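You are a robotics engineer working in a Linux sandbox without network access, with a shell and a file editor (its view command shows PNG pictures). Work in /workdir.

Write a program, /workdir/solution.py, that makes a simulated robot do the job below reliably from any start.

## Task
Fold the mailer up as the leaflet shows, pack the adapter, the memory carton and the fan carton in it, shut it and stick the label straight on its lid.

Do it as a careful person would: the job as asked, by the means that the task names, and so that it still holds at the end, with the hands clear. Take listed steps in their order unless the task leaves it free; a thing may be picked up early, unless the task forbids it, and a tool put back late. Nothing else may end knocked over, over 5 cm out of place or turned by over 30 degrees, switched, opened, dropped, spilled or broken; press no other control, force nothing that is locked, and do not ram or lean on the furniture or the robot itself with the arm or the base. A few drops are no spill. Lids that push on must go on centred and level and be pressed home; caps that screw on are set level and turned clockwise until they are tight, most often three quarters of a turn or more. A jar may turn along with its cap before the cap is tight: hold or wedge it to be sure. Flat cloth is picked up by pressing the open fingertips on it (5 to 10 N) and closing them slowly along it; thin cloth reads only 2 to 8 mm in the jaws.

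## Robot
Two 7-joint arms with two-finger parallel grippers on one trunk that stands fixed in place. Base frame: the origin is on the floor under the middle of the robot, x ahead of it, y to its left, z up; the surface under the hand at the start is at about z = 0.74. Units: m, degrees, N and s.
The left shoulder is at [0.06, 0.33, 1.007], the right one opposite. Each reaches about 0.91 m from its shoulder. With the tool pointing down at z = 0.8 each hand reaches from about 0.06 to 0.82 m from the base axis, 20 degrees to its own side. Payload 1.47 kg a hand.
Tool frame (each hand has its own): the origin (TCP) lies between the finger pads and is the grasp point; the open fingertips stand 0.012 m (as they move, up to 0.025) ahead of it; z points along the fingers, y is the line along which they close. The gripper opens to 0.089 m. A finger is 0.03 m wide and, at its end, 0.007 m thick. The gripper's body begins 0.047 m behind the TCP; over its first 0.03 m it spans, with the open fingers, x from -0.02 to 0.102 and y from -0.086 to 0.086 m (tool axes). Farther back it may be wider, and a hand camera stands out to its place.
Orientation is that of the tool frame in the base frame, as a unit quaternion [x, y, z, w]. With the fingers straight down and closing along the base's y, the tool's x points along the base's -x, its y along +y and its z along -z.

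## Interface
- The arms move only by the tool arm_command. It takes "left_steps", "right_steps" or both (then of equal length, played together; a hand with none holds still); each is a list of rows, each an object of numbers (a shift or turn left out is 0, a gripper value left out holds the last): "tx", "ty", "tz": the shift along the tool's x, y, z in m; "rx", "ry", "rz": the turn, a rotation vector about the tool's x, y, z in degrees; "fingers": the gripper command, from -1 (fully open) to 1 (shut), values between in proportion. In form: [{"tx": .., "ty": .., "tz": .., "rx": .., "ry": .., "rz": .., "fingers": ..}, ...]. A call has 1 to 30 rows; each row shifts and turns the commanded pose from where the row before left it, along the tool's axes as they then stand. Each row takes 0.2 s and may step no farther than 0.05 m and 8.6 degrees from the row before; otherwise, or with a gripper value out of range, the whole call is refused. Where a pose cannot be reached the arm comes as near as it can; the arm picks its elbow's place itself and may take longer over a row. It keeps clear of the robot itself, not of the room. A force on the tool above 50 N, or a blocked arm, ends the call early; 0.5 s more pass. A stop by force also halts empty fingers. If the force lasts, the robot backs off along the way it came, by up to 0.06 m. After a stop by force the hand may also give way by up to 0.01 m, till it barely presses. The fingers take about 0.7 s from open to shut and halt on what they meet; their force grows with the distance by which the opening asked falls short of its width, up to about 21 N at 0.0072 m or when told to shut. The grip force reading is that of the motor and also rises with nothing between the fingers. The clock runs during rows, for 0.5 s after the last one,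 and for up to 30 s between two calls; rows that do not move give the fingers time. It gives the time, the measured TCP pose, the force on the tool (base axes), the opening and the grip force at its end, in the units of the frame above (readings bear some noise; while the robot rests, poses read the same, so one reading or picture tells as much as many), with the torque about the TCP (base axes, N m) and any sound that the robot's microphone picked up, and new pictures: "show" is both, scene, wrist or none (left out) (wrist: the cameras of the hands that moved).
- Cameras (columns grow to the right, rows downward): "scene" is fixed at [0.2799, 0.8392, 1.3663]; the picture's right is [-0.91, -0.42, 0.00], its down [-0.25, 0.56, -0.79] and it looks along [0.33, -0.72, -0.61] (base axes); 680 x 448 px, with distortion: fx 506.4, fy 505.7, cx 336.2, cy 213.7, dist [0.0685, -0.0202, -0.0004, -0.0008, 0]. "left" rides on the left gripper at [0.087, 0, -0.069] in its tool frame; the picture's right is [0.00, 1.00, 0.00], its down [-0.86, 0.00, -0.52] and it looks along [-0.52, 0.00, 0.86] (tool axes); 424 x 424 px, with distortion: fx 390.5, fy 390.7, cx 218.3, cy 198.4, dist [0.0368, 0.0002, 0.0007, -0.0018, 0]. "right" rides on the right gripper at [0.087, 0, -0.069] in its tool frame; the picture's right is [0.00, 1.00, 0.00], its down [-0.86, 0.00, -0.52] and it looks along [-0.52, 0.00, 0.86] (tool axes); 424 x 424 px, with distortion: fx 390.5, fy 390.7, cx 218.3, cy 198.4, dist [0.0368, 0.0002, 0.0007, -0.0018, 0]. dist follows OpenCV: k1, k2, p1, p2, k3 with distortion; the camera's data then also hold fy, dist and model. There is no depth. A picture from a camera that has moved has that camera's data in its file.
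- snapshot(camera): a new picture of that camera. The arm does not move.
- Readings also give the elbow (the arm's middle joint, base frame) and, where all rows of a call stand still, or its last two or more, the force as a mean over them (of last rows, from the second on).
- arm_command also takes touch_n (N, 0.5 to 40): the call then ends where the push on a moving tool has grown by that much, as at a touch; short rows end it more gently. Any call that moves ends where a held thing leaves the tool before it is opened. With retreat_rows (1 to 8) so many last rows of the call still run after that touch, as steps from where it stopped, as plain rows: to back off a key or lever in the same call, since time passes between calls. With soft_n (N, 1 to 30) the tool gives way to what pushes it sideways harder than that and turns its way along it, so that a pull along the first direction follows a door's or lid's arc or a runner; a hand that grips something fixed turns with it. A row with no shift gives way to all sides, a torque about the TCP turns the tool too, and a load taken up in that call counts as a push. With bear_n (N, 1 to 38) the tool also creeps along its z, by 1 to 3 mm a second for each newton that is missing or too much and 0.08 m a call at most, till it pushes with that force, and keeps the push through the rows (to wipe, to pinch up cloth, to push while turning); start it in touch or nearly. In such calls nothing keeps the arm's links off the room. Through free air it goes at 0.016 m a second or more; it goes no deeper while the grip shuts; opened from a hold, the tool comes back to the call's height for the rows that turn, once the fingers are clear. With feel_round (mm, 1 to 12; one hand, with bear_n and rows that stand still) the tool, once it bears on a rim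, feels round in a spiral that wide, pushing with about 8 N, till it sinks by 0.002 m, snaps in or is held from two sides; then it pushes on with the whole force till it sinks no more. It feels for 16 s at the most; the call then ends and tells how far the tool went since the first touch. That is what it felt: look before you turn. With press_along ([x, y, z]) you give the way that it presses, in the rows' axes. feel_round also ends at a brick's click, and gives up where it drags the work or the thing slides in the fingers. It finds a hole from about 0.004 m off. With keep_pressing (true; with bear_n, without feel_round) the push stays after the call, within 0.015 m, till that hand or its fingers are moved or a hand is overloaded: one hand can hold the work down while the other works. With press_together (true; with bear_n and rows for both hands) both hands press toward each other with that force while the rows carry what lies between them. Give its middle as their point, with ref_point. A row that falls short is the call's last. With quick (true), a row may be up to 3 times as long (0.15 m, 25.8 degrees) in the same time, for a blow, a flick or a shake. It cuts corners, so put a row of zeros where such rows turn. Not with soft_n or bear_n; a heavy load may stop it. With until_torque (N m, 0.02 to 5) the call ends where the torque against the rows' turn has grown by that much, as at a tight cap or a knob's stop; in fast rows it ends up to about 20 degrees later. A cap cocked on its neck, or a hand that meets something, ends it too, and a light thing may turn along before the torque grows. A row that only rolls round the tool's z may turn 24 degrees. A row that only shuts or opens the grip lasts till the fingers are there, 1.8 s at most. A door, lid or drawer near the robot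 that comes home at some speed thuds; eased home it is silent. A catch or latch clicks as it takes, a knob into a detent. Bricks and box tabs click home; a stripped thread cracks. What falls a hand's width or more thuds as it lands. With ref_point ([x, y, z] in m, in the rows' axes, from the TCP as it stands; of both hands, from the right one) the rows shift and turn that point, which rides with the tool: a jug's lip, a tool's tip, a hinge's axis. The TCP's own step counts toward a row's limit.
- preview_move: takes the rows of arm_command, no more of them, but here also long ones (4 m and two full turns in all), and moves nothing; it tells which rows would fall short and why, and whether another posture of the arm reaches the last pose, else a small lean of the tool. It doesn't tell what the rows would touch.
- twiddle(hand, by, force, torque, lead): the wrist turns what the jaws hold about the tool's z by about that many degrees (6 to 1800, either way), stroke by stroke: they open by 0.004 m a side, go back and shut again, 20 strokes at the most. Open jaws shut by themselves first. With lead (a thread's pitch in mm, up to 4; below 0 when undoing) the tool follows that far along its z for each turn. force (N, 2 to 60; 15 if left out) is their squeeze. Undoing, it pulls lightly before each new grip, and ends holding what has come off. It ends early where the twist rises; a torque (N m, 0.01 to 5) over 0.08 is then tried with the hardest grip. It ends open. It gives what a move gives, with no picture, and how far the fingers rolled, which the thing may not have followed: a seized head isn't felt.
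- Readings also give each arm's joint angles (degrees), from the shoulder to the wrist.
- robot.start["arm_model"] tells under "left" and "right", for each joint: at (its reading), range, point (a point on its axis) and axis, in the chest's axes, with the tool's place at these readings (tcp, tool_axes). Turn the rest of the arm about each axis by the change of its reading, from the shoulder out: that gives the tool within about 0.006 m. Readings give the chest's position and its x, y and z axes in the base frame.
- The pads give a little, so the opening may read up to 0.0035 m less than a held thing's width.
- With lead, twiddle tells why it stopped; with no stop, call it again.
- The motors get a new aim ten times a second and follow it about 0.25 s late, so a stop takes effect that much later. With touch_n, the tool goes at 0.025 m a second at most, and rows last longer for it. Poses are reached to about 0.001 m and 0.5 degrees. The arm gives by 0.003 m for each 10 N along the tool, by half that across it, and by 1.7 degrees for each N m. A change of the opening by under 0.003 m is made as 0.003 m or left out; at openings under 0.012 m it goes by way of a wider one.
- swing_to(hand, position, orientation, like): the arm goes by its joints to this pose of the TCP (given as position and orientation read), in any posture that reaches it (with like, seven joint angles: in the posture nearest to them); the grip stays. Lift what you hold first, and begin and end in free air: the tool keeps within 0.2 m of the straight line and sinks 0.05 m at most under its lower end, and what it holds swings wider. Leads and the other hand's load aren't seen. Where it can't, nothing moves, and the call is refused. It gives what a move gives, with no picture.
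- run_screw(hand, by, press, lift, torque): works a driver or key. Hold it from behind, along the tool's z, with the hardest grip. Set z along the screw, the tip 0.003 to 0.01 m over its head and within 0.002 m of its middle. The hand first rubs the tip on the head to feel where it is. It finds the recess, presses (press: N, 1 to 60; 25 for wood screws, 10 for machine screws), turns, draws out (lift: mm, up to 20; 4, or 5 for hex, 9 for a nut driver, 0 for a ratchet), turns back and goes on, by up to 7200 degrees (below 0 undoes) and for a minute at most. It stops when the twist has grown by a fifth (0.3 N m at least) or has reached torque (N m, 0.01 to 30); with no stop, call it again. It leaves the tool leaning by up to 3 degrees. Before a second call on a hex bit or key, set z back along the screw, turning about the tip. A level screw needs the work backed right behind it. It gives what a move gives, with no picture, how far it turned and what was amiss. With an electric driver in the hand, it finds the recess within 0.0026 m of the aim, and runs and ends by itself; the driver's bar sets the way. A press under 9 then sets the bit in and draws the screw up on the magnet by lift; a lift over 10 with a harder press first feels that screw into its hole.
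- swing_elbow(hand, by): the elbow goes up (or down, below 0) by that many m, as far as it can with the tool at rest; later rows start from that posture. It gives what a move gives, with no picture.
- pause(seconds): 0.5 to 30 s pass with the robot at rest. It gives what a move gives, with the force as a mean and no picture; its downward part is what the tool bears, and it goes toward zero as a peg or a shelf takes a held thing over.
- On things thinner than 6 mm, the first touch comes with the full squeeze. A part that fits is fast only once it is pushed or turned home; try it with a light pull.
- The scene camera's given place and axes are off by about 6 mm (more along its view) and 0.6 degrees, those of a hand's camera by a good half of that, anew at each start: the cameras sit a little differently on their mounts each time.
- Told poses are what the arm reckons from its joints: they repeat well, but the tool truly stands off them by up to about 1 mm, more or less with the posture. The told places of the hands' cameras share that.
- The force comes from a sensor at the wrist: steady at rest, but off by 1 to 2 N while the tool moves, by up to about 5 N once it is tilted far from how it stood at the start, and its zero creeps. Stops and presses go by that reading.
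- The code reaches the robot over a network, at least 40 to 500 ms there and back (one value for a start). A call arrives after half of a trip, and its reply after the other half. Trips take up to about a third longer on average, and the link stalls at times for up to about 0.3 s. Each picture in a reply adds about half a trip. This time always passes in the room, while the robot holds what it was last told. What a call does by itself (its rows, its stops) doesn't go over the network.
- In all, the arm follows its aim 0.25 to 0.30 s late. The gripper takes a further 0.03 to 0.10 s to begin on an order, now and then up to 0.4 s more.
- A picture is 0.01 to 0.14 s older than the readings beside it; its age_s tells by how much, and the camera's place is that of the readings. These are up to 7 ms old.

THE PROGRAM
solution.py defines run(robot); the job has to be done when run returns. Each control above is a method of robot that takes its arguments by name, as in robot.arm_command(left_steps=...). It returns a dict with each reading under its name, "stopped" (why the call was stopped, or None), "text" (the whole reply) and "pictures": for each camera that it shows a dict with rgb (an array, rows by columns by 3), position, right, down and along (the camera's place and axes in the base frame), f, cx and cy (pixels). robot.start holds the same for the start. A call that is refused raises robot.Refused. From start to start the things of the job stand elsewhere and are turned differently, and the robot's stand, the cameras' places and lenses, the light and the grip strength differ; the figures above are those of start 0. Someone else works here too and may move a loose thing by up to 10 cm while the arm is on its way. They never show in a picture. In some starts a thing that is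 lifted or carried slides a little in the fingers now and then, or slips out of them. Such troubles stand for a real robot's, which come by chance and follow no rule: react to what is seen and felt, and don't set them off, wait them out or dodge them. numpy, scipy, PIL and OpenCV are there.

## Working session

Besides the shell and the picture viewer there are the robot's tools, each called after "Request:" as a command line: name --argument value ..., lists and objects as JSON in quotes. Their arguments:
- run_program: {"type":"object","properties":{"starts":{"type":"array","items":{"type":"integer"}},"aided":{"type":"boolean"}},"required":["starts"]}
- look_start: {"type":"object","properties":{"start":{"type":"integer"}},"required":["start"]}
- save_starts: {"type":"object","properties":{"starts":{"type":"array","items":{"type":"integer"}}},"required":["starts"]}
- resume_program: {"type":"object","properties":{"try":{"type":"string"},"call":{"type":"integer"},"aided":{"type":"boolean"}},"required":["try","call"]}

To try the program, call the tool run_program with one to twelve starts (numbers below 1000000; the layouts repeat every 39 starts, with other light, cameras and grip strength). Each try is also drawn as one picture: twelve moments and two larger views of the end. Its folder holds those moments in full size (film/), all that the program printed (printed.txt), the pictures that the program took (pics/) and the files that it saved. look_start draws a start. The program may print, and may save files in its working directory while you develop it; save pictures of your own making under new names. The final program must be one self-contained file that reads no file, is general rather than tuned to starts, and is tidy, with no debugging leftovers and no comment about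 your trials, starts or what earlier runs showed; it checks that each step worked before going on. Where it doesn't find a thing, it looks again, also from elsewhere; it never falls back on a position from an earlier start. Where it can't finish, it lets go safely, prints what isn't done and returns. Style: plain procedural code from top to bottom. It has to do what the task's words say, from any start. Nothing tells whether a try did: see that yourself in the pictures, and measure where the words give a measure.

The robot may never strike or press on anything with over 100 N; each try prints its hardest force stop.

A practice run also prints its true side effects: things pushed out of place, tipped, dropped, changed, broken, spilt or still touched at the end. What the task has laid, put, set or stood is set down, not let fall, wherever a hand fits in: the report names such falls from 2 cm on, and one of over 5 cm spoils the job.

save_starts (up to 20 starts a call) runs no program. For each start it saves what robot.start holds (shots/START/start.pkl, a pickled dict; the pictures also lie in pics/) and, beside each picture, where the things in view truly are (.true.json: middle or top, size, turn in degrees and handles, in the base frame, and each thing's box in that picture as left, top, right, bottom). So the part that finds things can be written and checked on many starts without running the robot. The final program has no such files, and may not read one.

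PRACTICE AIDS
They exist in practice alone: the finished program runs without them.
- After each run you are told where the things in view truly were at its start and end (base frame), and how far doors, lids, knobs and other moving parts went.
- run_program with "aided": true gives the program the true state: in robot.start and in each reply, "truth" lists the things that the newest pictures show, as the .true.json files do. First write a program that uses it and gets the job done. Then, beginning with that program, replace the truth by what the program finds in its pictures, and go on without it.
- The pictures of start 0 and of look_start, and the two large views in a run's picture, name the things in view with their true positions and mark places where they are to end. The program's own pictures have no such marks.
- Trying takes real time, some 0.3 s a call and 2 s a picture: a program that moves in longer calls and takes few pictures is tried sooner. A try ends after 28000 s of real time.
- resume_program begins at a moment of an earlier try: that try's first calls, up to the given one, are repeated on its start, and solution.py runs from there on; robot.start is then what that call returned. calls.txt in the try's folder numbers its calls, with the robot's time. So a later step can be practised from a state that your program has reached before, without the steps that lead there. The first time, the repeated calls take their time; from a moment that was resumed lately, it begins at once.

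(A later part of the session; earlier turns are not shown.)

```bash
cd /workdir && ls && cat mk && cat r1.py && cat src/a_motion.py && cat src/dbg.py
```

```text
ed
kin.py
lg
lib0.py
lib1.py
mk
pics
r1.py
r2.py
r_survey.py
runs
shots
solution.py
src
src_bak1
src_bak2
start0
tools
v
#!/bin/bash
# usage: ./mk run_file [try call]
cd /workdir; cat src/a_motion.py src/dbg.py $(ls src/[b-y]_*.py) $1 > solution.py
python3 - "$2" "$3" >> solution.py <<'P'
import sys,glob
t,n=sys.argv[1:]
print('RESUME =',(int(n),open(glob.glob(f'runs/{t}*/state{n}.pkl')[0],'rb').read()) if t else None)
P
python3 -c "import ast;ast.parse(open('solution.py').read())"
import traceback
def things():
    for n in [*ITEMS,'label']: find_thing(n)
STEPS=[('survey',survey),('things',things),('drag',lambda:drag_blank(choose_station(range(55,74,6),430))),('crease',crease_walls),('over',lambda:overbend_back(176)),
 ('left',lambda:fold_side(-1)),('right',lambda:fold_side(1)),('pack',pack_all),('bend',bend_lid),('shut',shut_lid),('label',stick_label)]
def run(robot):
    init(robot);DBG['F']=12
    try:
        for i,(n,f) in enumerate(STEPS):
            if i>=state.get('step',0): f();state['step']=i+1;mark(n)
    except Exception as e: log('TROUBLE c%d'%state['robot'].n,repr(e)[:300],[f.name+':%d'%f.lineno for f in traceback.extract_tb(e.__traceback__)[1:]]);truth('trouble')
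import re

import cv2
import numpy as np
from scipy.ndimage import map_coordinates
from scipy.optimize import minimize
from scipy.spatial.transform import Rotation

X, Y, Z = np.eye(3)
HAND = {-1: 'left', 1: 'right'}
TIP = 24.2                                  # shut fingertips ahead of the TCP, mm
OPEN, HIGH_UP = 89, 300
LINKS = np.array([[0, 0, 0], [0, 0, 293], [52.5, 0, 0], [-77.5, 0, 342.5], [0, 0, 0], [-76, 0, 97], [0, 0, 149.8 + TIP]])
LOW = np.radians([-175, -116, -175, -3, -175, -95, -175])
HIGH = np.radians([175, 118, 175, 181, 175, 178, 175])

state = {}


class Trouble(Exception):
    """A step did not work."""


def vec(*a):
    return np.array(a, float)


def unit(v):
    return np.asarray(v, float) / np.linalg.norm(v)


def cos(a):
    return np.cos(np.radians(a))


def sin(a):
    return np.sin(np.radians(a))


def rot(axis, degrees):
    return cv2.Rodrigues(unit(axis) * np.radians(degrees))[0]


def rotvec(R):
    return Rotation.from_matrix(R).as_rotvec()


def ori(z, x):
    """Tool axes with the fingers along z and the camera as near x as can be."""
    z = unit(z)
    x = unit(x - z * np.dot(x, z))
    return np.stack([x, np.cross(z, x), z], 1)


def hinged(pose, point, axis, angle):
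    Q = rot(axis, angle)
    return point + Q @ (pose[0] - point), Q @ pose[1]


def shifted(pose, by):
    return pose[0] + by, pose[1]


def span(a, b, step):
    """Even steps from a (left out) to b."""
    return np.linspace(a, b, max(1, int(np.ceil(abs(b - a) / step))) + 1)[1:]


def shortening(width):
    """How far the fingertips stand behind their shut place at this opening."""
    return 54.26 - np.sqrt(55 ** 2 - (width / 2 - 9) ** 2)


def to_base(t, R):
    origin, axes = state['frame']
    return origin + axes @ t, axes @ R


def to_work(p, R):
    origin, axes = state['frame']
    return (p - origin) @ axes, axes.T @ R


def measured(s):
    R = Rotation.from_quat(state['reply'][HAND[s] + '_orientation']).as_matrix()
    return 1000 * np.array(state['reply'][HAND[s] + '_position']) + TIP * R[:, 2], R


def aim(s):
    return to_work(*state['aim'][s])


def tip(s):
    return to_work(*measured(s))[0]


def force(s):
    return np.array(state['reply'][HAND[s] + '_contact_force']) @ state['frame'][1]


def width(s):
    return 1000 * state['reply'][HAND[s] + '_width']


def joints(s):
    return np.radians(state['reply'][HAND[s] + '_joint angles'])


def forward(s, q):
    """Fingertip place, tool axes, Jacobian and joint places of an arm."""
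    R, p, places, axes = np.eye(3), vec(60, -330 * s, 1007), [], []
    for j in range(7):
        places.append(p)
        c, n = np.cos(q[j]), np.sin(q[j])
        if j % 2:
            axes.append(R[:, 1])
            R = R @ np.array([[c, 0, n], [0, 1, 0], [-n, 0, c]])
        else:
            axes.append(s * R[:, 2])
            R = R @ np.array([[c, -s * n, 0], [s * n, c, 0], [0, 0, 1]])
        p = p + R @ LINKS[j]
    places, axes = np.array(places), np.array(axes)
    return p, R * [-1, -1, 1], np.vstack([np.cross(axes, p - places).T, 300 * axes.T]), places


def inverse(s, p1, R1, q, tries=40):
    for _ in range(tries):
        p, R, J, _ = forward(s, q)
        e = np.r_[p1 - p, 300 * cv2.Rodrigues(R1 @ R.T)[0].ravel()]
        if e @ e < 1:
            return q
        d = J.T @ np.linalg.solve(J @ J.T + (10 + 0.3 * e @ e) * np.eye(6), e)
        q = np.clip(q + d * min(1, 0.4 / abs(d).max()), LOW + 0.05, HIGH - 0.05)
    return None


def between(a, b, k):
    return a[0] + (b[0] - a[0]) * k, a[1] @ cv2.Rodrigues(rotvec(a[1].T @ b[1]) * k)[0]


def steps_needed(a, b, step, turn):
    angle = np.degrees(np.linalg.norm(rotvec(a[1].T @ b[1])))
    return max(1, int(np.ceil(max(np.linalg.norm(b[0] - a[0]) / step, angle / turn) - 1e-6)))


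def awkwardness(s, q):
    """Grows near joint limits, with a low elbow, a stretched or folded arm and a flipped wrist."""
    places = forward(s, q)[3]
    near = np.maximum(0, 0.6 - np.minimum(q - LOW, HIGH - q)) / 0.3
    return (near @ near + (max(0, 0.95 - q[3]) / 0.2) ** 2 + (1300 - places[3][2]) / 60
            + 2 * (q[5] < 0) + (max(0, 0.45 - abs(q[5])) / 0.2) ** 2 + abs(q[2]) / 3 + max(0, 900 - places[5][2]) / 40)


def posture_for(s, way):
    """The joint angles at the first pose from which the arm follows the whole way best."""
    way = [to_base(*w[:2]) for w in way]
    dense = [between(a, b, k) for a, b in zip(way, way[1:]) for k in span(0, 1, 1 / steps_needed(a, b, 30, 6))]
    bearing = s * np.degrees(np.arctan2(way[0][0][1] + 330 * s, way[0][0][0] - 60))
    best = (np.inf, None)
    for swivel, wrist, pitch in ((0, 0, 70), (-35, 0, 70), (35, 0, 70), (0, 70, 50), (0, -70, 50), (0, 120, -40), (0, -120, -40)):
        for roll in (-90, 90):
            q = first = inverse(s, *way[0], np.radians([bearing - swivel, 15, swivel, 110, wrist, pitch, roll]))
            worst = np.inf if q is None else awkwardness(s, q)
            for pose in dense:
                if worst >= best[0]:
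                    break
                q = inverse(s, *pose, q, 12)
                worst = np.inf if q is None else max(worst, awkwardness(s, q))
            if worst < best[0]:
                best = (worst, first)
    return best


def row(a, b):
    shift = a[1].T @ (b[0] - a[0] - TIP * (b[1][:, 2] - a[1][:, 2])) / 1000
    out = dict(zip(('tx', 'ty', 'tz', 'rx', 'ry', 'rz'), map(float, np.r_[shift, np.degrees(rotvec(a[1].T @ b[1]))])))
    if len(b) > 2 and b[2] is not None:
        out['fingers'] = float(np.clip(1 - b[2] / 44.45, -1, 1))
    return out


def path(s, way, step=35, turn=7, laden=False, **options):
    """Takes a hand along a way, a list of (tip, axes[, opening]) in the work frame. Returns why it stopped early, if it did."""
    poses = [state['aim'][s]]
    for pose in way:
        ends = poses[-1], to_base(*pose[:2])
        poses += [(*between(*ends, k), *pose[2:]) for k in span(0, 1, 1 / steps_needed(*ends, step, turn))]
    poses = poses[1:]
    while poses:
        rows = [row(a, b) for a, b in zip([state['aim'][s]] + poses, poses[:30])]
        reply = state['reply'] = state['robot'].arm_command(**{HAND[s] + '_steps': rows}, **options)
        stopped, short = reply['stopped'], 'short' in reply['text']
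        state['aim'][s] = measured(s) if stopped or short else poses[len(rows) - 1][:2]
        trace([s])  #D
        if short:
            raise Trouble('an arm fell short of its aim')
        if stopped and 'left the tool' in stopped and not laden:
            rest = poses[int(re.search(r'row (\d+)', stopped).group(1)) - 1:]
            return path(s, [(*to_work(*pose[:2]), *pose[2:]) for pose in rest], step, turn, **options)
        if stopped:
            return stopped
        poses = poses[30:]
    return None


def go(s, t, R=None, opening=None, **options):
    return path(s, [(t, aim(s)[1] if R is None else R, opening)], **options)


def grip(s, opening):
    state['reply'] = state['robot'].arm_command(**{HAND[s] + '_steps': [{'fingers': float(np.clip(1 - opening / 44.45, -1, 1))}]})
    trace([s])  #D
    return width(s)


def pause(seconds):
    state['reply'] = state['robot'].pause(seconds=seconds)


def hover(s):
    return vec(230 * s, -40, HIGH_UP)


def above(t):
    return vec(t[0], t[1], max(t[2], HIGH_UP))


def park(s):
    go(s, aim(s)[0] * [1, 1, 0] + max(aim(s)[0][2], 200) * Z, step=45)
    go(s, hover(s), opening=OPEN, step=45)


def easiest(choices, way_of):
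    """The choice, a hand and further arguments of way_of, whose way that arm follows best."""
    return min(choices, key=lambda choice: posture_for(choice[0], sum(way_of(*choice), []))[0])


def enter(s, way, opening, via=None):
    """Brings a raised hand to the start of a way, in a posture that suits all of it."""
    via = (hover(s) if via is None else via, way[0][1])
    cost, q = posture_for(s, [via] + way)
    if q is None:
        raise Trouble('a place is out of reach')
    if cost > 6: log('enter', s, 'cost %.1f' % cost, np.degrees(q).round())  #D
    p, R = to_base(*via)
    state['reply'] = state['robot'].swing_to(hand=HAND[s], position=((p - TIP * R[:, 2]) / 1000).tolist(),
                                             orientation=Rotation.from_matrix(R).as_quat().tolist(), like=np.degrees(q).tolist())
    state['aim'][s] = measured(s) if state['reply']['stopped'] else (p, R)
    trace([s])  #D
    go(s, *way[0][:2], opening, step=45)


def pin(s, t, R, opening, push):
    """Presses the card at t down with the fingertips and keeps pressing."""
    z = R[:, 2]
    t = t + z * shortening(opening)
    enter(s, [(t - 70 * z, R), (t, R)], opening)
    go(s, t + 8 * Z)
    if not go(s, t - 15 * Z, touch_n=4):
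        raise Trouble('felt no card under the fingers')
    twist = 0
    for _ in range(4 if opening > 50 else 1):
        state['reply'] = state['robot'].arm_command(**{HAND[s] + '_steps': [{'rx': 2 * twist}] + [{}] * 5}, bear_n=push,
                                                    keep_pressing=True, press_along=(-Z @ R).tolist())
        state['aim'][s] = measured(s)
        if state['reply']['stopped']:
            raise Trouble('the card gave way under the fingers')
        twist = float(state['reply'][HAND[s] + '_torque'] @ state['aim'][s][1][:, 0])
    if abs(twist) > 0.25 and opening: log('pin twist %.2f' % twist)  #D


def withdraw(s, distance=70):
    t, R = aim(s)
    for _ in range(3):
        if not go(s, t - distance * R[:, 2]):
            break
    state['aim'][s] = measured(s)


import pickle, time
np.set_printoptions(precision=1, suppress=True, linewidth=200)
DBG={'n':0,'v':0,'T':{},'k':0,'F':9}
def log(*a):
    with open('log.txt','a') as f: print(*a,file=f)
def trace(ways):
    r=state['reply']
    for s in ways:
        e=tip(s)-aim(s)[0];f=force(s)
        import sys;who=[sys._getframe(i).f_code.co_name for i in (2,3)]
        if DBG['v'] or (abs(f).max()>DBG['F'] or abs(e).max()>7) and not('withdraw' in who or who[0]=='overbend_back' and abs(f).max()<42) or r.get('heard'):
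            log(' c%d'%state['robot'].n,HAND[s][0],tip(s).round(),*(('e',e.round()) if abs(e).max()>1.5 else ()),'F',f.round(),'w%.1f'%width(s),r.get('heard') or '')
    if 'short' in r['text']: log('   SHORT',[l for l in r['text'].split('\n') if 'short' in l],[np.degrees(joints(s)).round() for s in ways])
def short(n):
    if isinstance(n,tuple): n=HAND[n[1]]+' '+{'outer':'outer wall','top':'wall top','inner':'inner wall','wing':'lid wing'}.get(n[0],n[0])
    n={'front':'front wall','back':'back wall','flap':'tuck flap'}.get(n,n)
    return ''.join(w[0] for w in n.split()).upper()
def true_angles(T): return {short(n[7:]):t['now'] for n,t in T.items() if 'now' in t}
def truth(tag='',save=True,cams=('scene','left','right')):
    if not DBG['aided']: return {}
    DBG['T']={};ims=[]
    for cam in cams:
        r=state['robot'].snapshot(camera=cam)
        ims.append(cv2.resize(r['pictures'][cam]['rgb'][...,::-1],(644 if cam=='scene' else 424,424)))
    if save:
        DBG['n']+=1;cv2.imwrite(f"s{DBG['n']:02d}_{tag}.png",np.hstack(ims))
    T=DBG['T'];m=T.get('mailer')
    log('  #',DBG['n'],tag,' '.join('%s=%.0f'%kv for kv in sorted(true_angles(T).items()) if abs(kv[1]-DBG.get('A',{}).get(kv[0],0))>=1.5),*((to_work(1000*np.array(m['centre']),np.eye(3))[0].round(),'%.0f'%(m['yaw']-yaw_of(state['frame'][1])),m['tilt']) if m else ()))
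    return T
def slim(p): return {k:(cv2.imencode('.png',v)[1] if k=='rgb' else np.packbits(v>0) if k=='clear' else v) for k,v in p.items() if k not in('light','warm','red')}
def keep(kind,pics,**more):
    DBG['k']+=1;pickle.dump(dict(pics=[slim(p) for p in pics],T=DBG['T'],state={k:v for k,v in state.items() if k not in('robot','reply')},**more),open('%s%02d.pkl'%(kind,DBG['k']),'wb'))
def report(pics,pose,angles,share,free):
    keep('m',pics,free=free);T=DBG['T'];m=T.get('mailer');A=true_angles(T);mine={short(k):v for k,v in angles.items()};F=[short(k) for k in free] if not isinstance(free,str) else []
    o=['%s=%.0f/%s'%(k,mine.get(k,0),'%.0f'%A[k] if k in A else '') for k in sorted({*A,*F}) if k in F or abs(A[k]-mine.get(k,0))>5];DBG['A']=A
    e=((pose[0]-1000*np.array(m['centre']))@pose[1])[:2] if m else np.zeros(2);m=m if m and (abs(e).max()>2 or abs(yaw_of(pose[1])-m['yaw'])>1) else None
    log('c%d box'%state['robot'].n,pose[0][:2].round(),'%.1f sh%.2f'%(yaw_of(pose[1]),share),*(('err',((pose[0]-1000*np.array(m['centre']))@pose[1])[:2],'%.1f'%(yaw_of(pose[1])-m['yaw'])) if m else ()),*o,free if isinstance(free,str) else '')
def report_thing(name,score,pose,pic,always=0):
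    m=DBG['T'].get(name);e=pose[0]-1000*np.r_[m['centre'][:2],m['foot_top_z'][1]] if m else np.zeros(3);a=(yaw_of(pose[1])-m['yaw']+45)%90-45 if m else 0
    if score<0.85 or abs(e).max()>2.5 or abs(a)>1.5 or always: keep('t',[pic],name=name);log('c%d'%state['robot'].n,name,'%.2f'%score,to_work(*pose)[0].round(),round(yaw_of(to_work(*pose)[1])),'err',e,'%.1f'%a)
class Count:
    def __init__(me,r): me.r=r;me.n=0;me.start=r.start;me.Refused=r.Refused
    def __getattr__(me,k):
        def f(**kw):
            me.n+=1;out=getattr(me.r,k)(**kw)
            st=out.get('stopped')
            if st and (DBG['v'] or 'changed by as much' not in st and ('left the tool' not in st or DBG.get('laden'))): log('   STOP c%d'%me.n,st[:230])
            if k=='snapshot': DBG['T']={**DBG['T'],**{t['name']:t for t in out.get('truth',[])}}
            elif k=='arm_command' and min(state['aim'][s][0][2] for s in HAND if HAND[s]+'_steps' in kw)<880: DBG['T']={}
            return out
        return f
def mark(name):
    log('==',name,'c%d'%state['robot'].n)
    pickle.dump({k:v for k,v in state.items() if k not in('robot','reply')},open('state%d.pkl'%state['robot'].n,'wb'))
def init(robot):
    state.update(robot=Count(robot),reply=robot.start,frame=BENCH,things={});DBG['t0']=time.time()
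    state['aim']={s:measured(s) for s in HAND};DBG['aided']='truth' in robot.start
    if RESUME: state['robot'].n=RESUME[0];state.update(pickle.loads(RESUME[1]))
```

```bash
cd /workdir && cat src/c_fold.py
```

```text
FRONT, BACK = vec(0, -59, 1.5), vec(0, 59, 1.5)


def fore(angle):
    """Direction of a panel that is hinged at its back and raised by this angle."""
    return vec(0, -cos(angle), sin(angle))


def aft(angle):
    """Direction of a panel that is hinged at its front and raised by this angle."""
    return vec(0, cos(angle), sin(angle))


def choose_station(depths, ahead, left=240):
    """A pose for the mailer, about so far ahead and at one of these depths from the edge, with room round it for the hands."""
    def mirrored(half):
        return np.float32(half + [(-x, y) for x, y in half[::-1]])

    low = mirrored([(150, -125), (left, -65), (left, 65), (160, 125), (140, 220), (85, 300)])
    high = mirrored([(320, -130), (320, 40), (290, 115), (230, 150), (200, 240), (120, 300)])
    label = state['things']['label']
    discs = [(state['things'][name][0], 70, low) for name in ITEMS]
    discs += [(placed(label, 25 * Y), 85, high), (placed(label, -250 * Y), 70, mirrored([(96, -61), (96, 61)]))]

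    def cost(pose):
        overlaps = [radius + cv2.pointPolygonTest(room, ((centre - pose[0]) @ pose[1])[:2].tolist(), True) for centre, radius, room in discs]
        return (sum(max(0, overlap / 12) ** 2 for overlap in overlaps)
                + ((pose[0][0] - ahead) / 50) ** 2 + (pose[0][1] / 200) ** 2 + ((yaw_of(pose[1]) + 90) / 9) ** 2
                + (left < 240) * max(0, (435 - distance_out(pose)) / 8) ** 2)

    return min(((placed(state['edge'], vec(x, depth + abs(turn) * (depth > 85), 0)), state['edge'][1] @ rot(Z, turn))
                for x in range(-400, 400, 10) for depth in depths for turn in range(-21, 22, 3)), key=cost)


def drag_blank(goal):
    """Slides the flat blank under two fingertips to the bench's edge."""
    for _ in range(5):
        t, R = to_work(*goal)
        if abs(t[0]) < 15 and -14 < t[1] < 6 and abs(yaw_of(R)) < 5:
            return
        s = 1 if state['frame'][0][1] < 0 else -1
        pin(s, vec(0, 20, 3), ori(-Z, Y), 86, 10)
        held, R = aim(s), rot(Z, 1.1 * yaw_of(R) + np.clip(yaw_of(R), -3, 3))
        go(s, placed((t + 8 * unit(t), R), held[0]), R @ held[1], step=10, turn=2.5, bear_n=10)
        state['aim'][s], state['frame'] = measured(s), goal
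        withdraw(s)
        park(s)
        locate()
    raise Trouble('the blank does not slide to the edge')


def crease_way(s):
    side = vec(45 * s, 0, 0)

    def tool(angle):
        return ori(-fore(angle) - 0.3 * s * X, -s * X)

    def under(angle):
        edge = side + BACK + 180.5 * fore(angle)
        return edge - fore(55) * (12 + angle / 3 + shortening(50)) + 25 * fore(145), tool(55)

    def pinched(base, wall):
        return side + BACK + 118 * fore(base) + 30 * fore(wall), tool(wall)

    lift = [shifted(under(-0.5), by) for by in ([0, -20, 120], [0, -20, 0], 0)] + [under(a) for a in span(0, 46, 3)] + [pinched(55, 55)]
    over = [pinched(a, a) for a in span(55, 95, 5)]
    down = [pinched(a, max(a, 70)) for a in span(95, 0, 5)]
    return lift, over, down + [pinched(0, a) for a in np.r_[span(70, 130, 5), span(130, 69, 7)]]


def crease_walls():
    """Lifts the base by the overhanging front wall to crease the back wall, then folds the front wall."""
    s, = easiest([(-1,), (1,)], crease_way)
    lift, over, fold = crease_way(s)
    pin(-s, vec(-20 * s, 90, 8), ori(vec(0.75 * s, -0.27, -1), Y), 0, 25)
    enter(s, lift + over + fold, 50)
    path(s, lift, step=20)
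    grip(s, 0)
    log('crease', s, 'w%.1f' % width(s))  #D
    path(s, over)
    withdraw(-s)
    park(-s)
    path(s, fold)
    grip(s, 40)
    withdraw(s)
    park(s)
    state['angles'].update(front=66, back=36)
    locate('front', 'back')


def pressing_back(s, angle, r=54):
    R = leaning(s, np.interp(r, [54, 180], [12, 45]), np.interp(r, [54, 180], [0, 20]) - np.interp(angle, [125, 150], [0, 22]), Y)
    return 30 * s * X + BACK + r * aft(angle) + 1.5 * aft(angle - 90) + 16 * R[:, 0], R


def overbend_way(s, rest):
    def lifting(angle):
        return 60 * s * X + BACK + 206 * aft(angle), leaning(s, 50, 35, aft(35))

    sweep = [shifted(lifting(rest - 18), by) for by in ([90 * s, 0, 130], [50 * s, 0, 25], 0)] + [lifting(a) for a in span(rest - 18, 116, 4)]
    return sweep, [pressing_back(s, 124, r) for r in span(190, 54, 10)]


def overbend_back(top):
    """Sweeps the lid forward from behind, then presses the back wall well over, so that it stays upright."""
    s, rest = easiest([(s, state['angles']['back']) for s in HAND], overbend_way)
    sweep, slide = overbend_way(s, rest)
    pin(-s, vec(-192 * s, 10, 3), leaning(-s, 15, 0, -s * X), 70, 18)
    enter(s, sweep + slide + [pressing_back(s, 170)], 0)
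    path(s, sweep)
    truth('swept', 0)  #D
    path(s, slide)
    truth('slid', 1)  #D
    for deep in (top - 10, top - 4, top):
        path(s, [pressing_back(s, a) for a in (135, 150, deep)], step=6)
        pause(2)
    truth('top', 0)  #D
    path(s, [pressing_back(s, a) for a in (150, 135, 120)] + [(vec(60 * s, 85, 75), leaning(s, 40, 0, Y))], step=12)
    go(s, vec(220 * s, 100, 200))
    park(s)
    withdraw(-s)
    park(-s)
    state['angles'].update({'front': 60, 'back': 88, ('back ear', -1): -34, ('back ear', 1): -34})
    locate('front', 'back', ('back ear', -1), ('back ear', 1))


def leaning(s, out, near, camera):
    """Tool axes with the wrist tipped out to its own side and toward the robot by these angles."""
    return ori(rot(X, near) @ vec(-s * sin(out), 0, -cos(out)), camera)


def standoff(n, R):
    """How far from the middle of a panel with normal n the shut fingertips stand when they touch it."""
    a, b, c = n @ R
    return 1.5 + 16 * abs(a) + max(6.5 * abs(b), 12.5 * abs(b) + 10 * c)


def hold_front(s, rest, low=33):
    """Pinches the front wall and stands it upright."""
    def at(angle):
        return vec(43 * s, 0, 0) + FRONT + low * fore(angle), ori(-fore(angle) - 0.55 * s * X, s * X)

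    t, R = at(rest)
    way = [(t - 70 * R[:, 2], R), (t, R)]
    enter(s, way + [at(90)], 36)
    path(s, way)
    grip(s, 0)
    path(s, [at(a) for a in span(rest, 90, 4)])


def let_go(s):
    grip(s, 30)
    withdraw(s)
    park(s)


def fold_ear(s, end, top=160):
    """Turns an ear in and presses it nearly flat to its wall; end is 1 at the back and -1 at the front."""
    def at(angle):
        out = np.interp(angle, [60, 160], [35, 15]) if end > 0 else 20
        near = np.interp(angle, [5, 45, 70], [0, 20, 30]) if end > 0 else 0
        R = leaning(s, out, near, s * X)
        along, n = vec(s * cos(angle), -end * sin(angle), 0), vec(s * sin(angle), end * cos(angle), 0)
        return vec(90 * s, 60 * end, 21) + np.interp(angle, [0, 60], [46, 36]) * along + standoff(n, R) * n, R

    t, R = at(0)
    t = t + (55 if end > 0 else 14) * end * Y
    lead_in = [(t + [30 * s, 0, 170], R), (t, R)]
    sweep = [at(a) for a in np.r_[0, span(0, top, 6)]]
    if end > 0:
        enter(s, lead_in + sweep, 0)
    path(s, lead_in)
    path(s, sweep)
    pause(3)
    path(s, [at(a) for a in span(top, 70, 10)])
    go(s, aim(s)[0] + [20 * s, -20 * (end > 0), 110])


def nudge_back(s):
    """Pushes the back wall upright again by its lid."""
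    R = leaning(s, 20, 0, s * X)
    path(s, [(vec(s * x, y, z), R) for x, y, z in ((180, 0, 130), (180, 135, 130), (120, 135, 125), (120, 90, 125))])
    go(s, vec(120 * s, 76, 125), step=3)
    go(s, vec(120 * s, 100, 125), step=8)
    go(s, vec(180 * s, 100, 200))


def carry(s, goal):
    """Slides the mailer, which this hand holds, to a new place."""
    t, R = aim(s)
    go(s, t + 2 * Z)
    state['frame'] = goal
    path(s, [(t + 2 * Z, R), (t, R)], step=12, turn=3)


def roll_side(s, pivot):
    """Raises a side wall, rolls the inner wall over the ears and squeezes it home. The other hand holds the mailer."""
    def flat(x, z):
        return vec(s * x, 0, z)

    def turned(angle):
        return flat(cos(angle), sin(angle))

    hinge, row_y, tipped = flat(93.2, 1.5), -20 * Y, 12.5

    def raising(angle):
        R, n = leaning(s, np.interp(angle, [50, 90], [48, 35]), 22, Y), turned(max(angle, 40) - 90)
        return row_y + hinge + 137 * turned(angle) - 24 * turned(max(angle, 40)) + standoff(n, R) * n, R

    def rolling(angle):
        R, n = leaning(s, np.interp(angle, [0, 60], [35, 0]), 22, Y), turned(angle)
        point = row_y + flat(93.2, 64.6) + 6.8 * turned(90 + angle / 2) + np.interp(angle, [85, 155], [41, 55]) * turned(90 + angle)
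        if angle <= 50:
            return point + standoff(n, R) * n, R, 0
        leading = point + (1.5 + 16 * abs(n @ R[:, 0]) + 3.25 * abs(n[0])) * n
        opening = (91.5 + np.interp(angle, [90, 130], [14, 0]) - s * leading[0]) * min(1, (angle - 50) / 30)
        leading[2] = max(leading[2], 19)
        return leading + flat(opening / 2 + 3.25, 0) + shortening(opening) * R[:, 2], R, opening

    far = flat(-pivot, 0)
    held = aim(-s)
    tip_up = rot(Y, -s * tipped)
    start, R = raising(25)
    lead_in = [(start + flat(35, 130), R), (start + flat(35, 6), R), (start + flat(15, 0), R), (start, R)]
    up = [raising(a) for a in span(25, 90, 4)]
    over = [rolling(a) for a in span(0, 180, 5)]
    enter(s, lead_in + up + over, 0)
    go(-s, far + tip_up @ (held[0] - far), tip_up @ held[1], turn=3)
    path(s, lead_in[1:], step=20)
    go(-s, *held, turn=3)
    path(s, up)
    path(s, over, step=5)
    for _ in range(5):
        if grip(s, 0) < 11:
            break
        grip(s, 22)
    else:
        raise Trouble('the tabs do not go into their slots')
    grip(s, 30)
    go(s, row_y + flat(88, 88))
    grip(s, 0)
    go(s, row_y + flat(88, 60), touch_n=14)
    park(s)


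def fold_side(s):
    """Folds the ears of one side in and locks the side wall over them, while the other hand holds the front wall."""
    hold_front(-s, state['angles']['front'])
    carry(-s, choose_station(range(90, 200, 10), 490, 190 if s > 0 else 240))
    truth('held', 0)  #D
    fold_ear(s, 1)
    fold_ear(s, -1)
    truth('ears', 0)  #D
    if s < 0:
        nudge_back(s)
        truth('nudged', 0)  #D
    park(s)
    roll_side(s, 160 if s < 0 else 95)
    let_go(-s)
    state['angles'].update({name: 90 for name in PANELS if name in ('front', 'back') or name[1] == s and name[0] != 'wing'})
    locate(('outer', s), 'lid')
```

```bash
cd /workdir && cat src/b_vision.py && cat src/b_zlook.py
```

```text
EYE = vec(87, 0, -69 - TIP)
BENCH = (vec(0, 0, 740), np.eye(3))


def rectangle(x0, x1, y0, y1):
    return [(x0, y0), (x1, y0), (x1, y1), (x0, y1)]


# The blank, panel by panel: the panel it hangs on, the way it extends from its crease, its outline.
PANELS = {
    'base': (None, Y, rectangle(-93.2, 93.2, -59, 59)),
    'front': ('base', -Y, rectangle(-90, 90, -121.5, -59)),
    'back': ('base', Y, rectangle(-90, 90, 59, 121.8)),
    'lid': ('back', Y, rectangle(-82, 82, 121.8, 236.5)),
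    'flap': ('lid', Y, [(78, 236.5), (78, 277), (72, 289), (60, 295), (-60, 295), (-72, 289), (-78, 277), (-78, 236.5)]),
}
PANELS.update({(name, s): (parent if parent in PANELS else (parent, s), s * X, [(s * x, y) for x, y in outline])
               for s in HAND for name, parent, outline in (
    ('front ear', 'front', [(90, -62), (146, -62), (146, -104), (121, -118), (90, -118)]),
    ('back ear', 'back', [(90, 62), (146, 62), (146, 104), (121, 118), (90, 118)]),
    ('wing', 'lid', [(82, 125), (102, 131), (118, 143), (130, 158), (136.5, 178), (136.5, 212), (82, 230)]),
    ('outer', 'base', rectangle(93.2, 156.3, -60.5, 60.5)),
    ('top', 'outer', rectangle(156.3, 163.1, -58, 58)),
    ('inner', 'top', rectangle(163.1, 226.8, -57, 57)))})


def pose_at(x, y, yaw, z=740):
    return vec(x, y, z), rot(Z, yaw)


def yaw_of(R):
    return np.degrees(np.arctan2(R[1, 0], R[0, 0]))


def placed(pose, points):
    return pose[0] + points @ pose[1].T


def along_outline(outline, step):
    corners = np.array(outline, float)
    return np.array([a + (b - a) * k for a, b in zip(corners, np.roll(corners, -1, 0))
                     for k in span(0, 1, step / np.linalg.norm(b - a))])


def at_heights(points, *heights):
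    return np.vstack([np.c_[points, np.full(len(points), z)] for z in heights])


RIMS = {name: at_heights(along_outline(outline, 7), 0, 3) for name, (_, _, outline) in PANELS.items()}


def folded(angles):
    """Points round the edges of each panel when the creases stand at these angles."""
    poses = {None: (np.zeros(3), np.eye(3))}
    for name, (parent, outward, _) in PANELS.items():
        crease = (RIMS[name] @ outward).min() * outward + 1.5 * Z
        Q = rot(np.cross(outward, Z), angles.get(name, 0))
        poses[name] = placed(poses[parent], crease - Q @ crease), poses[parent][1] @ Q
    return [placed(poses[name], RIMS[name]) for name in PANELS]


def project(pic, points, mount=None):
    """Columns and rows at which points of the base frame show in a picture."""
    mount = state['mount'][pic['hand']] if mount is None else mount
    seen = ((points - pic['eye']) @ pic['axes'] - mount[:3]) @ cv2.Rodrigues(np.radians(mount[3:]))[0]
    depth = np.maximum(seen[..., 2], 10)
    x, y = np.clip(seen[..., 0] / depth, -3, 3), np.clip(seen[..., 1] / depth, -3, 3)
    k1, k2, p1, p2, _ = pic['dist']
    r = np.minimum(x * x + y * y, 1)
    gain = 1 + k1 * r + k2 * r * r + 2 * p1 * y + 2 * p2 * x
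    return np.stack([pic['f'] * (x * gain + p2 * r) + pic['cx'], pic['fy'] * (y * gain + p1 * r) + pic['cy']], -1)


def sample(image, pixels, order=1):
    return map_coordinates(image, [pixels[..., 1], pixels[..., 0]], order=order)


def silhouette(pic, parts):
    mask = np.zeros(pic['rgb'].shape[:2], np.uint8)
    for points in parts:
        cv2.fillConvexPoly(mask, cv2.convexHull(np.int32(16 * project(pic, points))), 1, shift=4)
    return mask


def hand_parts(pose, opening):
    """Corner points of the fingers, the gripper's body and its camera."""
    gap, end = opening / 2, -shortening(opening)
    parts = [at_heights(rectangle(-28, 28, -62, 62), -72, -200), at_heights(rectangle(-55, 105, -25, 25), -92, -146)]
    for side in (1, -1):
        parts.append(at_heights(rectangle(-17, 17, side * gap, side * (gap + 14)), end + 1, end - 41))
        parts.append(np.vstack([parts[-1][4:], at_heights(rectangle(-20, 20, side * gap, side * (gap + 50)), end - 61)]))
    return [placed(pose, part) for part in parts]


def develop(s, pic, hidden):
    """Adds to a picture its colour channels and the mask of the pixels that the robot leaves clear."""
    logs = np.log(cv2.GaussianBlur(np.float32(pic['rgb']), (0, 0), 0.7) + 4)
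    pic.update(hand=s, eye=1000 * np.array(pic['position']), axes=np.stack([pic['right'], pic['down'], pic['along']], 1),
               light=logs.mean(2), warm=logs[..., 0] - logs[..., 2], red=logs[..., 0] - logs[..., 1])
    pic['clear'] = np.float32(1 - cv2.dilate(silhouette(pic, hidden), np.ones((25, 25))))
    return pic


def card_mask(pic):
    mask = np.uint8(pic['warm'] > state['grey'][pic['hand']] + 0.29)
    return cv2.medianBlur(cv2.morphologyEx(cv2.medianBlur(mask, 3), cv2.MORPH_CLOSE, np.ones((3, 3))), 3)


def signed_distance(mask):
    inside, outside = (cv2.distanceTransform(m, cv2.DIST_L2, 5) for m in (mask, 1 - mask))
    return np.where(mask, 0.5 - np.minimum(inside, 99), np.minimum(outside, 99) - 0.5)


def search_mailer(pics, angles, guess, reach, turn, step):
    """The pose near a guess at which the mailer best covers the brown in the pictures."""
    points = np.vstack(folded(angles))[::9]
    offsets = np.array([(x, y, 0) for x in span(-reach[0] - step, reach[0], step) for y in span(-reach[1] - step, reach[1], step)])
    evidence = [cv2.GaussianBlur(pic['clear'] * (cv2.dilate(card_mask(pic), np.ones((9, 9))) - 0.8), (0, 0), 3) for pic in pics]
    best = (-np.inf, guess)
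    for yaw in yaw_of(guess[1]) + span(-turn - step / 2.5, turn, step / 2.5):
        moved = placed((guess[0], rot(Z, yaw)), points) + offsets[:, None]
        scores = sum(sample(image, project(pic, moved), 0).sum(1) for pic, image in zip(pics, evidence))
        if scores.max() > best[0]:
            best = scores.max(), (guess[0] + offsets[scores.argmax()], rot(Z, yaw))
    return best[1]


def fit_mailer(pics, angles, pose, free=(), calibrate=False):
    """Fits the mailer's outline to the pictures. Returns its pose, its angles and the share of the outline that matches."""
    fields = [signed_distance(card_mask(pic)) for pic in pics]
    first = np.r_[pose[0][:2], yaw_of(pose[1]), 0, [angles.get(name, 0) for name in free], np.zeros(12 * calibrate)]
    spread = np.r_[200, 200, 60, 0.1, [25] * len(free), [2, 2, 3, 0.25, 0.25, 0.25] * 2 * calibrate]

    def parts(v):
        return [placed(pose_at(*v[:3]), rim) for rim in folded({**angles, **dict(zip(free, v[4:]))})]

    def mounts(v):
        return {-1: v[-12:-6], 1: v[-6:]} if calibrate else state['mount']

    def misses(v, chosen):
        points = np.vstack(parts(v))
        return np.concatenate([sample(field, project(pic, points[k], mounts(v)[pic['hand']])) + v[3]
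                               for pic, field, k in zip(pics, fields, chosen)])

    v = first.copy()
    for tolerance in (20, 20, 12, 8, 5, 3, 2, 2, 1.5, 1.5):
        state['mount'], shape, chosen = mounts(v), parts(v), []
        for pic in pics:
            pixels = project(pic, np.vstack(shape))
            outline = signed_distance(cv2.morphologyEx(silhouette(pic, shape), cv2.MORPH_CLOSE, np.ones((5, 5))))
            chosen.append((sample(outline, pixels) > -1.2) & (sample(pic['clear'], pixels) > 0.99)
                          & (pixels.min(1) > 4) & (pixels.max(1) < len(outline) - 5))
        miss = misses(v, chosen)
        if len(miss) < 30:
            return pose, angles, 0
        J = np.stack([(misses(v + d, chosen) - misses(v - d, chosen)) / (2 * d.sum()) for d in np.diag(np.minimum(spread / 2, 0.6))], 1)
        weighted = J.T * 0.25 / (1 + (miss / tolerance) ** 2)
        v = v - np.linalg.solve(weighted @ J + np.diag(spread ** -2.0), weighted @ miss + (v - first) / spread ** 2)
    return pose_at(*v[:3]), {**angles, **dict(zip(free, v[4:]))}, np.mean(abs(miss) < 3)


def find_edge(pics):
    """The pose of the bench's near edge, where its cool grey gives way to the floor; the y axis points inward."""
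    depths, across = np.arange(200.0, 600, 3), np.arange(-600.0, 600, 15)
    grid = np.array([[(a, d, 0) for a in across] for d in depths])
    best = (-np.inf, None)
    maps = [(pic, np.clip(cv2.blur(pic['warm'], (5, 5)) - state['grey'][pic['hand']], 0, 0.2),
             pic['clear'] * (1 - cv2.dilate(card_mask(pic), np.ones((9, 9))))) for pic in pics]
    for yaw in np.arange(-135.0, -45):
        pose, scores = pose_at(0, 0, yaw), 0
        for pic, warm, usable in maps:
            near, far = (project(pic, placed(pose, grid + by * Y)) for by in (-6, 6))
            scores += ((sample(warm, near, 0) - sample(warm, far, 0)) * sample(usable, near, 0) * sample(usable, far, 0)).sum(1)
        if scores.max() > best[0]:
            best = scores.max(), (placed(pose, depths[scores.argmax()] * Y), pose[1])
    return best[1], best[0]


# How the things look from above: rectangles, each with the channel that steps at its border and by how much.
LOOKS = {
    'adapter': [('light', 0.6, rectangle(-29.8, 21, -16.4, 16.4)), ('light', -0.35, rectangle(-43.5, 43.5, -21.5, 21.5))],
    'memory carton': [('light', 0.4, rectangle(-28.4, 28.4, -12.4, 12.4)), ('warm', -0.3, rectangle(-39, 39, -20, 20))],
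    'fan carton': [('light', 0.2, rectangle(-27, 27, -27, 27)), ('red', 0.05, rectangle(-20, 20, -3, 3))],
    'label': [('light', 0.4, rectangle(-51, 51, -46, 46)), ('light', -0.4, rectangle(-59, 59, 46, 96))],
    'stuck label': [('warm', -0.3, rectangle(-51, 51, -46, 46))],
}


def probes(outline, gap):
    """Points just inside and just outside each side of a rectangle."""
    corners = np.c_[outline, np.zeros(4)]
    sides = np.roll(corners, -1, 0) - corners
    points = corners[:, None] + sides[:, None] * np.linspace(0.1, 0.9, 7)[:, None]
    inward = np.array([np.cross(Z, unit(side)) for side in sides])[:, None]
    return np.stack([points + gap * inward, points - gap * inward])


def search_thing(name, pic, near, reach):
    """The best match for a thing within reach of a point at the height of its top, and how good it is."""
    cell, border = 2.5, 50
    count = int(reach / cell)
    steps = np.arange(-count - border, count + border + 1) * cell
    pixels = project(pic, near + np.stack(np.meshgrid(steps, steps, 0, indexing='ij'), -1)[:, :, 0])
    maps = {channel: np.where(sample(pic['clear'], pixels) > 0.99, sample(pic[channel], pixels), np.nan) for channel, _, _ in LOOKS[name]}
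    best = (-np.inf, None)
    for yaw in range(0, 360, 6):
        R, matches = rot(Z, yaw), []
        for channel, step, outline in LOOKS[name]:
            for side in np.rint(probes(outline, 3) @ R.T / cell + border).astype(int).swapaxes(0, 1):
                inside, outside = (sum(maps[channel][i:i + 2 * count + 1, j:j + 2 * count + 1] for i, j, _ in half) for half in side)
                matches.append(np.clip(np.nan_to_num(inside - outside) / (7 * step), -1, 1))
        scores = np.mean(matches, 0)
        i, j = np.unravel_index(scores.argmax(), scores.shape)
        if scores[i, j] > best[0]:
            best = scores[i, j], (near + cell * vec(i - count, j - count, 0), R)
    return best


def fit_thing(name, pics, pose):
    """Refines a thing's pose, with two pictures its height too. Returns how good the match is and the pose."""
    def matches(v, look, gap):
        channel, step, outline = look
        points = placed(pose_at(*v, *([] if len(pics) > 1 else [pose[0][2]])), probes(outline, gap))
        return np.array([-np.diff(sample(pic[channel], project(pic, points)).mean(2), axis=0) for pic in pics]) / step

    v = np.r_[pose[0][:2], yaw_of(pose[1]), pose[0][2]][:3 + (len(pics) > 1)]
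    for gaps in ((2, 4), (0.7, 1.5)):
        v = minimize(lambda u: -sum(np.arcsinh(2 * matches(u, LOOKS[name][0], gap)).sum() for gap in gaps), v, method='Nelder-Mead',
                     options={'initial_simplex': v + 2 * np.eye(len(v) + 1, len(v), -1), 'xatol': 0.05, 'fatol': 0.01}).x
    return np.clip([matches(v, look, 3) for look in LOOKS[name]], -1, 1).mean(), pose_at(*np.r_[v, pose[0][2]][:4])


def gaze(eye, target, top):
    """Hand pose that puts its camera at eye, looking at target, with the picture's top toward top."""
    R = ori(target - eye, top) @ rot(Y, 31.2)
    return eye - R @ EYE, R


def radial(s, t):
    """Level direction from the shoulder to t."""
    return unit((t - to_work(vec(60, -330 * s, 1007), np.eye(3))[0]) * [1, 1, 0])


def picture(s):
    pic = state['robot'].snapshot(camera=HAND[s])['pictures'][HAND[s]]
    return develop(s, pic, hand_parts(measured(s), width(s))[2:] + hand_parts(measured(-s), width(-s)))


def look(s, eyes, target, turns=(0, -70, 70)):
    """Takes a picture of the target from each of these places."""
    def way_of(s, turn):
        return [[gaze(eye, target, rot(Z, turn) @ radial(s, eyes[0])) for eye in eyes]]

    way, pics = way_of(*easiest([(s, turn) for turn in turns], way_of))[0], []
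    enter(s, way, OPEN, above(way[0][0]))
    for pose in way:
        go(s, *pose)
        pics.append(picture(s))
    if aim(s)[0][2] < HIGH_UP:
        go(s, above(aim(s)[0]), step=45)
    return pics


def survey():
    """Finds the flat blank and the bench's edge, and learns how the hand cameras sit on their mounts."""
    def look_aside(s):
        return look(s, [vec(520, -470 * s, 520)], vec(620, -410 * s, 0), [0])

    state.update(frame=BENCH, mount={s: np.zeros(6) for s in HAND}, angles={})
    pics = look_aside(-1) + look_aside(1)
    for s in HAND:
        pics += look(s, [vec(500, -150 * s, 520)], vec(560, -110 * s, 0), [0])
    state['grey'] = {s: np.percentile(np.concatenate([pic['warm'][pic['clear'] > 0] for pic in pics if pic['hand'] == s]), 20)
                     for s in HAND}
    pose = search_mailer(pics, {}, pose_at(520, 0, -90), (220, 440), 64, 20)
    middle = to_work(*pose)[0]
    for s in HAND:
        look_aside(-s)
        for turn in (-75, 75):
            pics += look(s, [middle - 60 * radial(s, middle) + 380 * Z], middle - 10 * X, [turn])
    pose, _, share = fit_mailer(pics, {}, pose, calibrate=True)
    state['edge'], score = find_edge(pics)
    report(pics, pose, {}, share, 'edge %.0f %.0f %.1f' % (state['edge'][0][:2] @ state['edge'][1][:2, 1], yaw_of(state['edge'][1]) + 90, score))  #D
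    if share < 0.7 or score < 2:
        raise Trouble('the flat mailer was not found')
    state['frame'] = pose
    park(1)


def locate(*free):
    """Finds the mailer anew from both sides, with the angles of these creases."""
    pose, angles = state['frame'], state['angles']
    for eye in (vec(290, -10, 430), vec(210, -90, 520)):
        pics = [look(s, [eye * [s, 1, 1]], vec(0, 25, 55), [0])[0] for s in HAND]
        found = fit_mailer(pics, angles, pose, free)
        if found[2] < 0.7:
            found = max(found, fit_mailer(pics, angles, search_mailer(pics, angles, pose, (130, 130), 48, 10), free), key=lambda fit: fit[2])
        report(pics, *found, free)  #D
        if found[2] > 0.55:
            state['frame'], state['angles'] = found[:2]
            return
    raise Trouble('the mailer was not found')


def unclaimed(pic, name):
    """Blanks the things other than this one out of a picture."""
    others = [placed(pose, at_heights(rectangle(-30, 30, -15, 15), 0)) for other, pose in state['things'].items() if other != name]
    return {**pic, 'clear': pic['clear'] * (1 - silhouette(pic, others))}


def find_thing(name):
    """Looks for a thing where it was last seen, then round about, and measures its pose from close by."""
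    s, top = (1, 75) if name == 'label' else (-1, 6 + ITEMS[name][2])
    last = state['things'].pop(name, None)
    middle = state['frame'][0] + top * Z
    spots = [middle + [x, -s * y, 0] for x, y in ((110, 310), (260, 290), (-30, 340), (130, 470), (60, 170))]
    for spot in ([last[0]] if last else []) + spots:
        def eye(share, x, z):
            return to_work(spot + share * (vec(500, -300 * s, spot[2]) - spot) + [x * np.sign(560 - spot[0]), 0, z], np.eye(3))[0]

        pic, = look(s, [eye(0.4, 0, 450)], eye(0, 0, 0))
        score, pose = search_thing(name, unclaimed(pic, name), spot, 240)
        if score > 0.55:
            spot = pose[0]
            pics = look(s, [eye(0.25, 130, 250), eye(0.25, 0, 260)], eye(0, 0, 0))
            score, pose = fit_thing(name, pics, search_thing(name, pics[1], spot, 20)[1])
        report_thing(name, score, pose, pic)  #D
        if score > 0.7 and -12 < pose[0][2] - middle[2] < 6:
            state['things'][name] = pose
            return pose
    raise Trouble(f'the {name} was not found')
```

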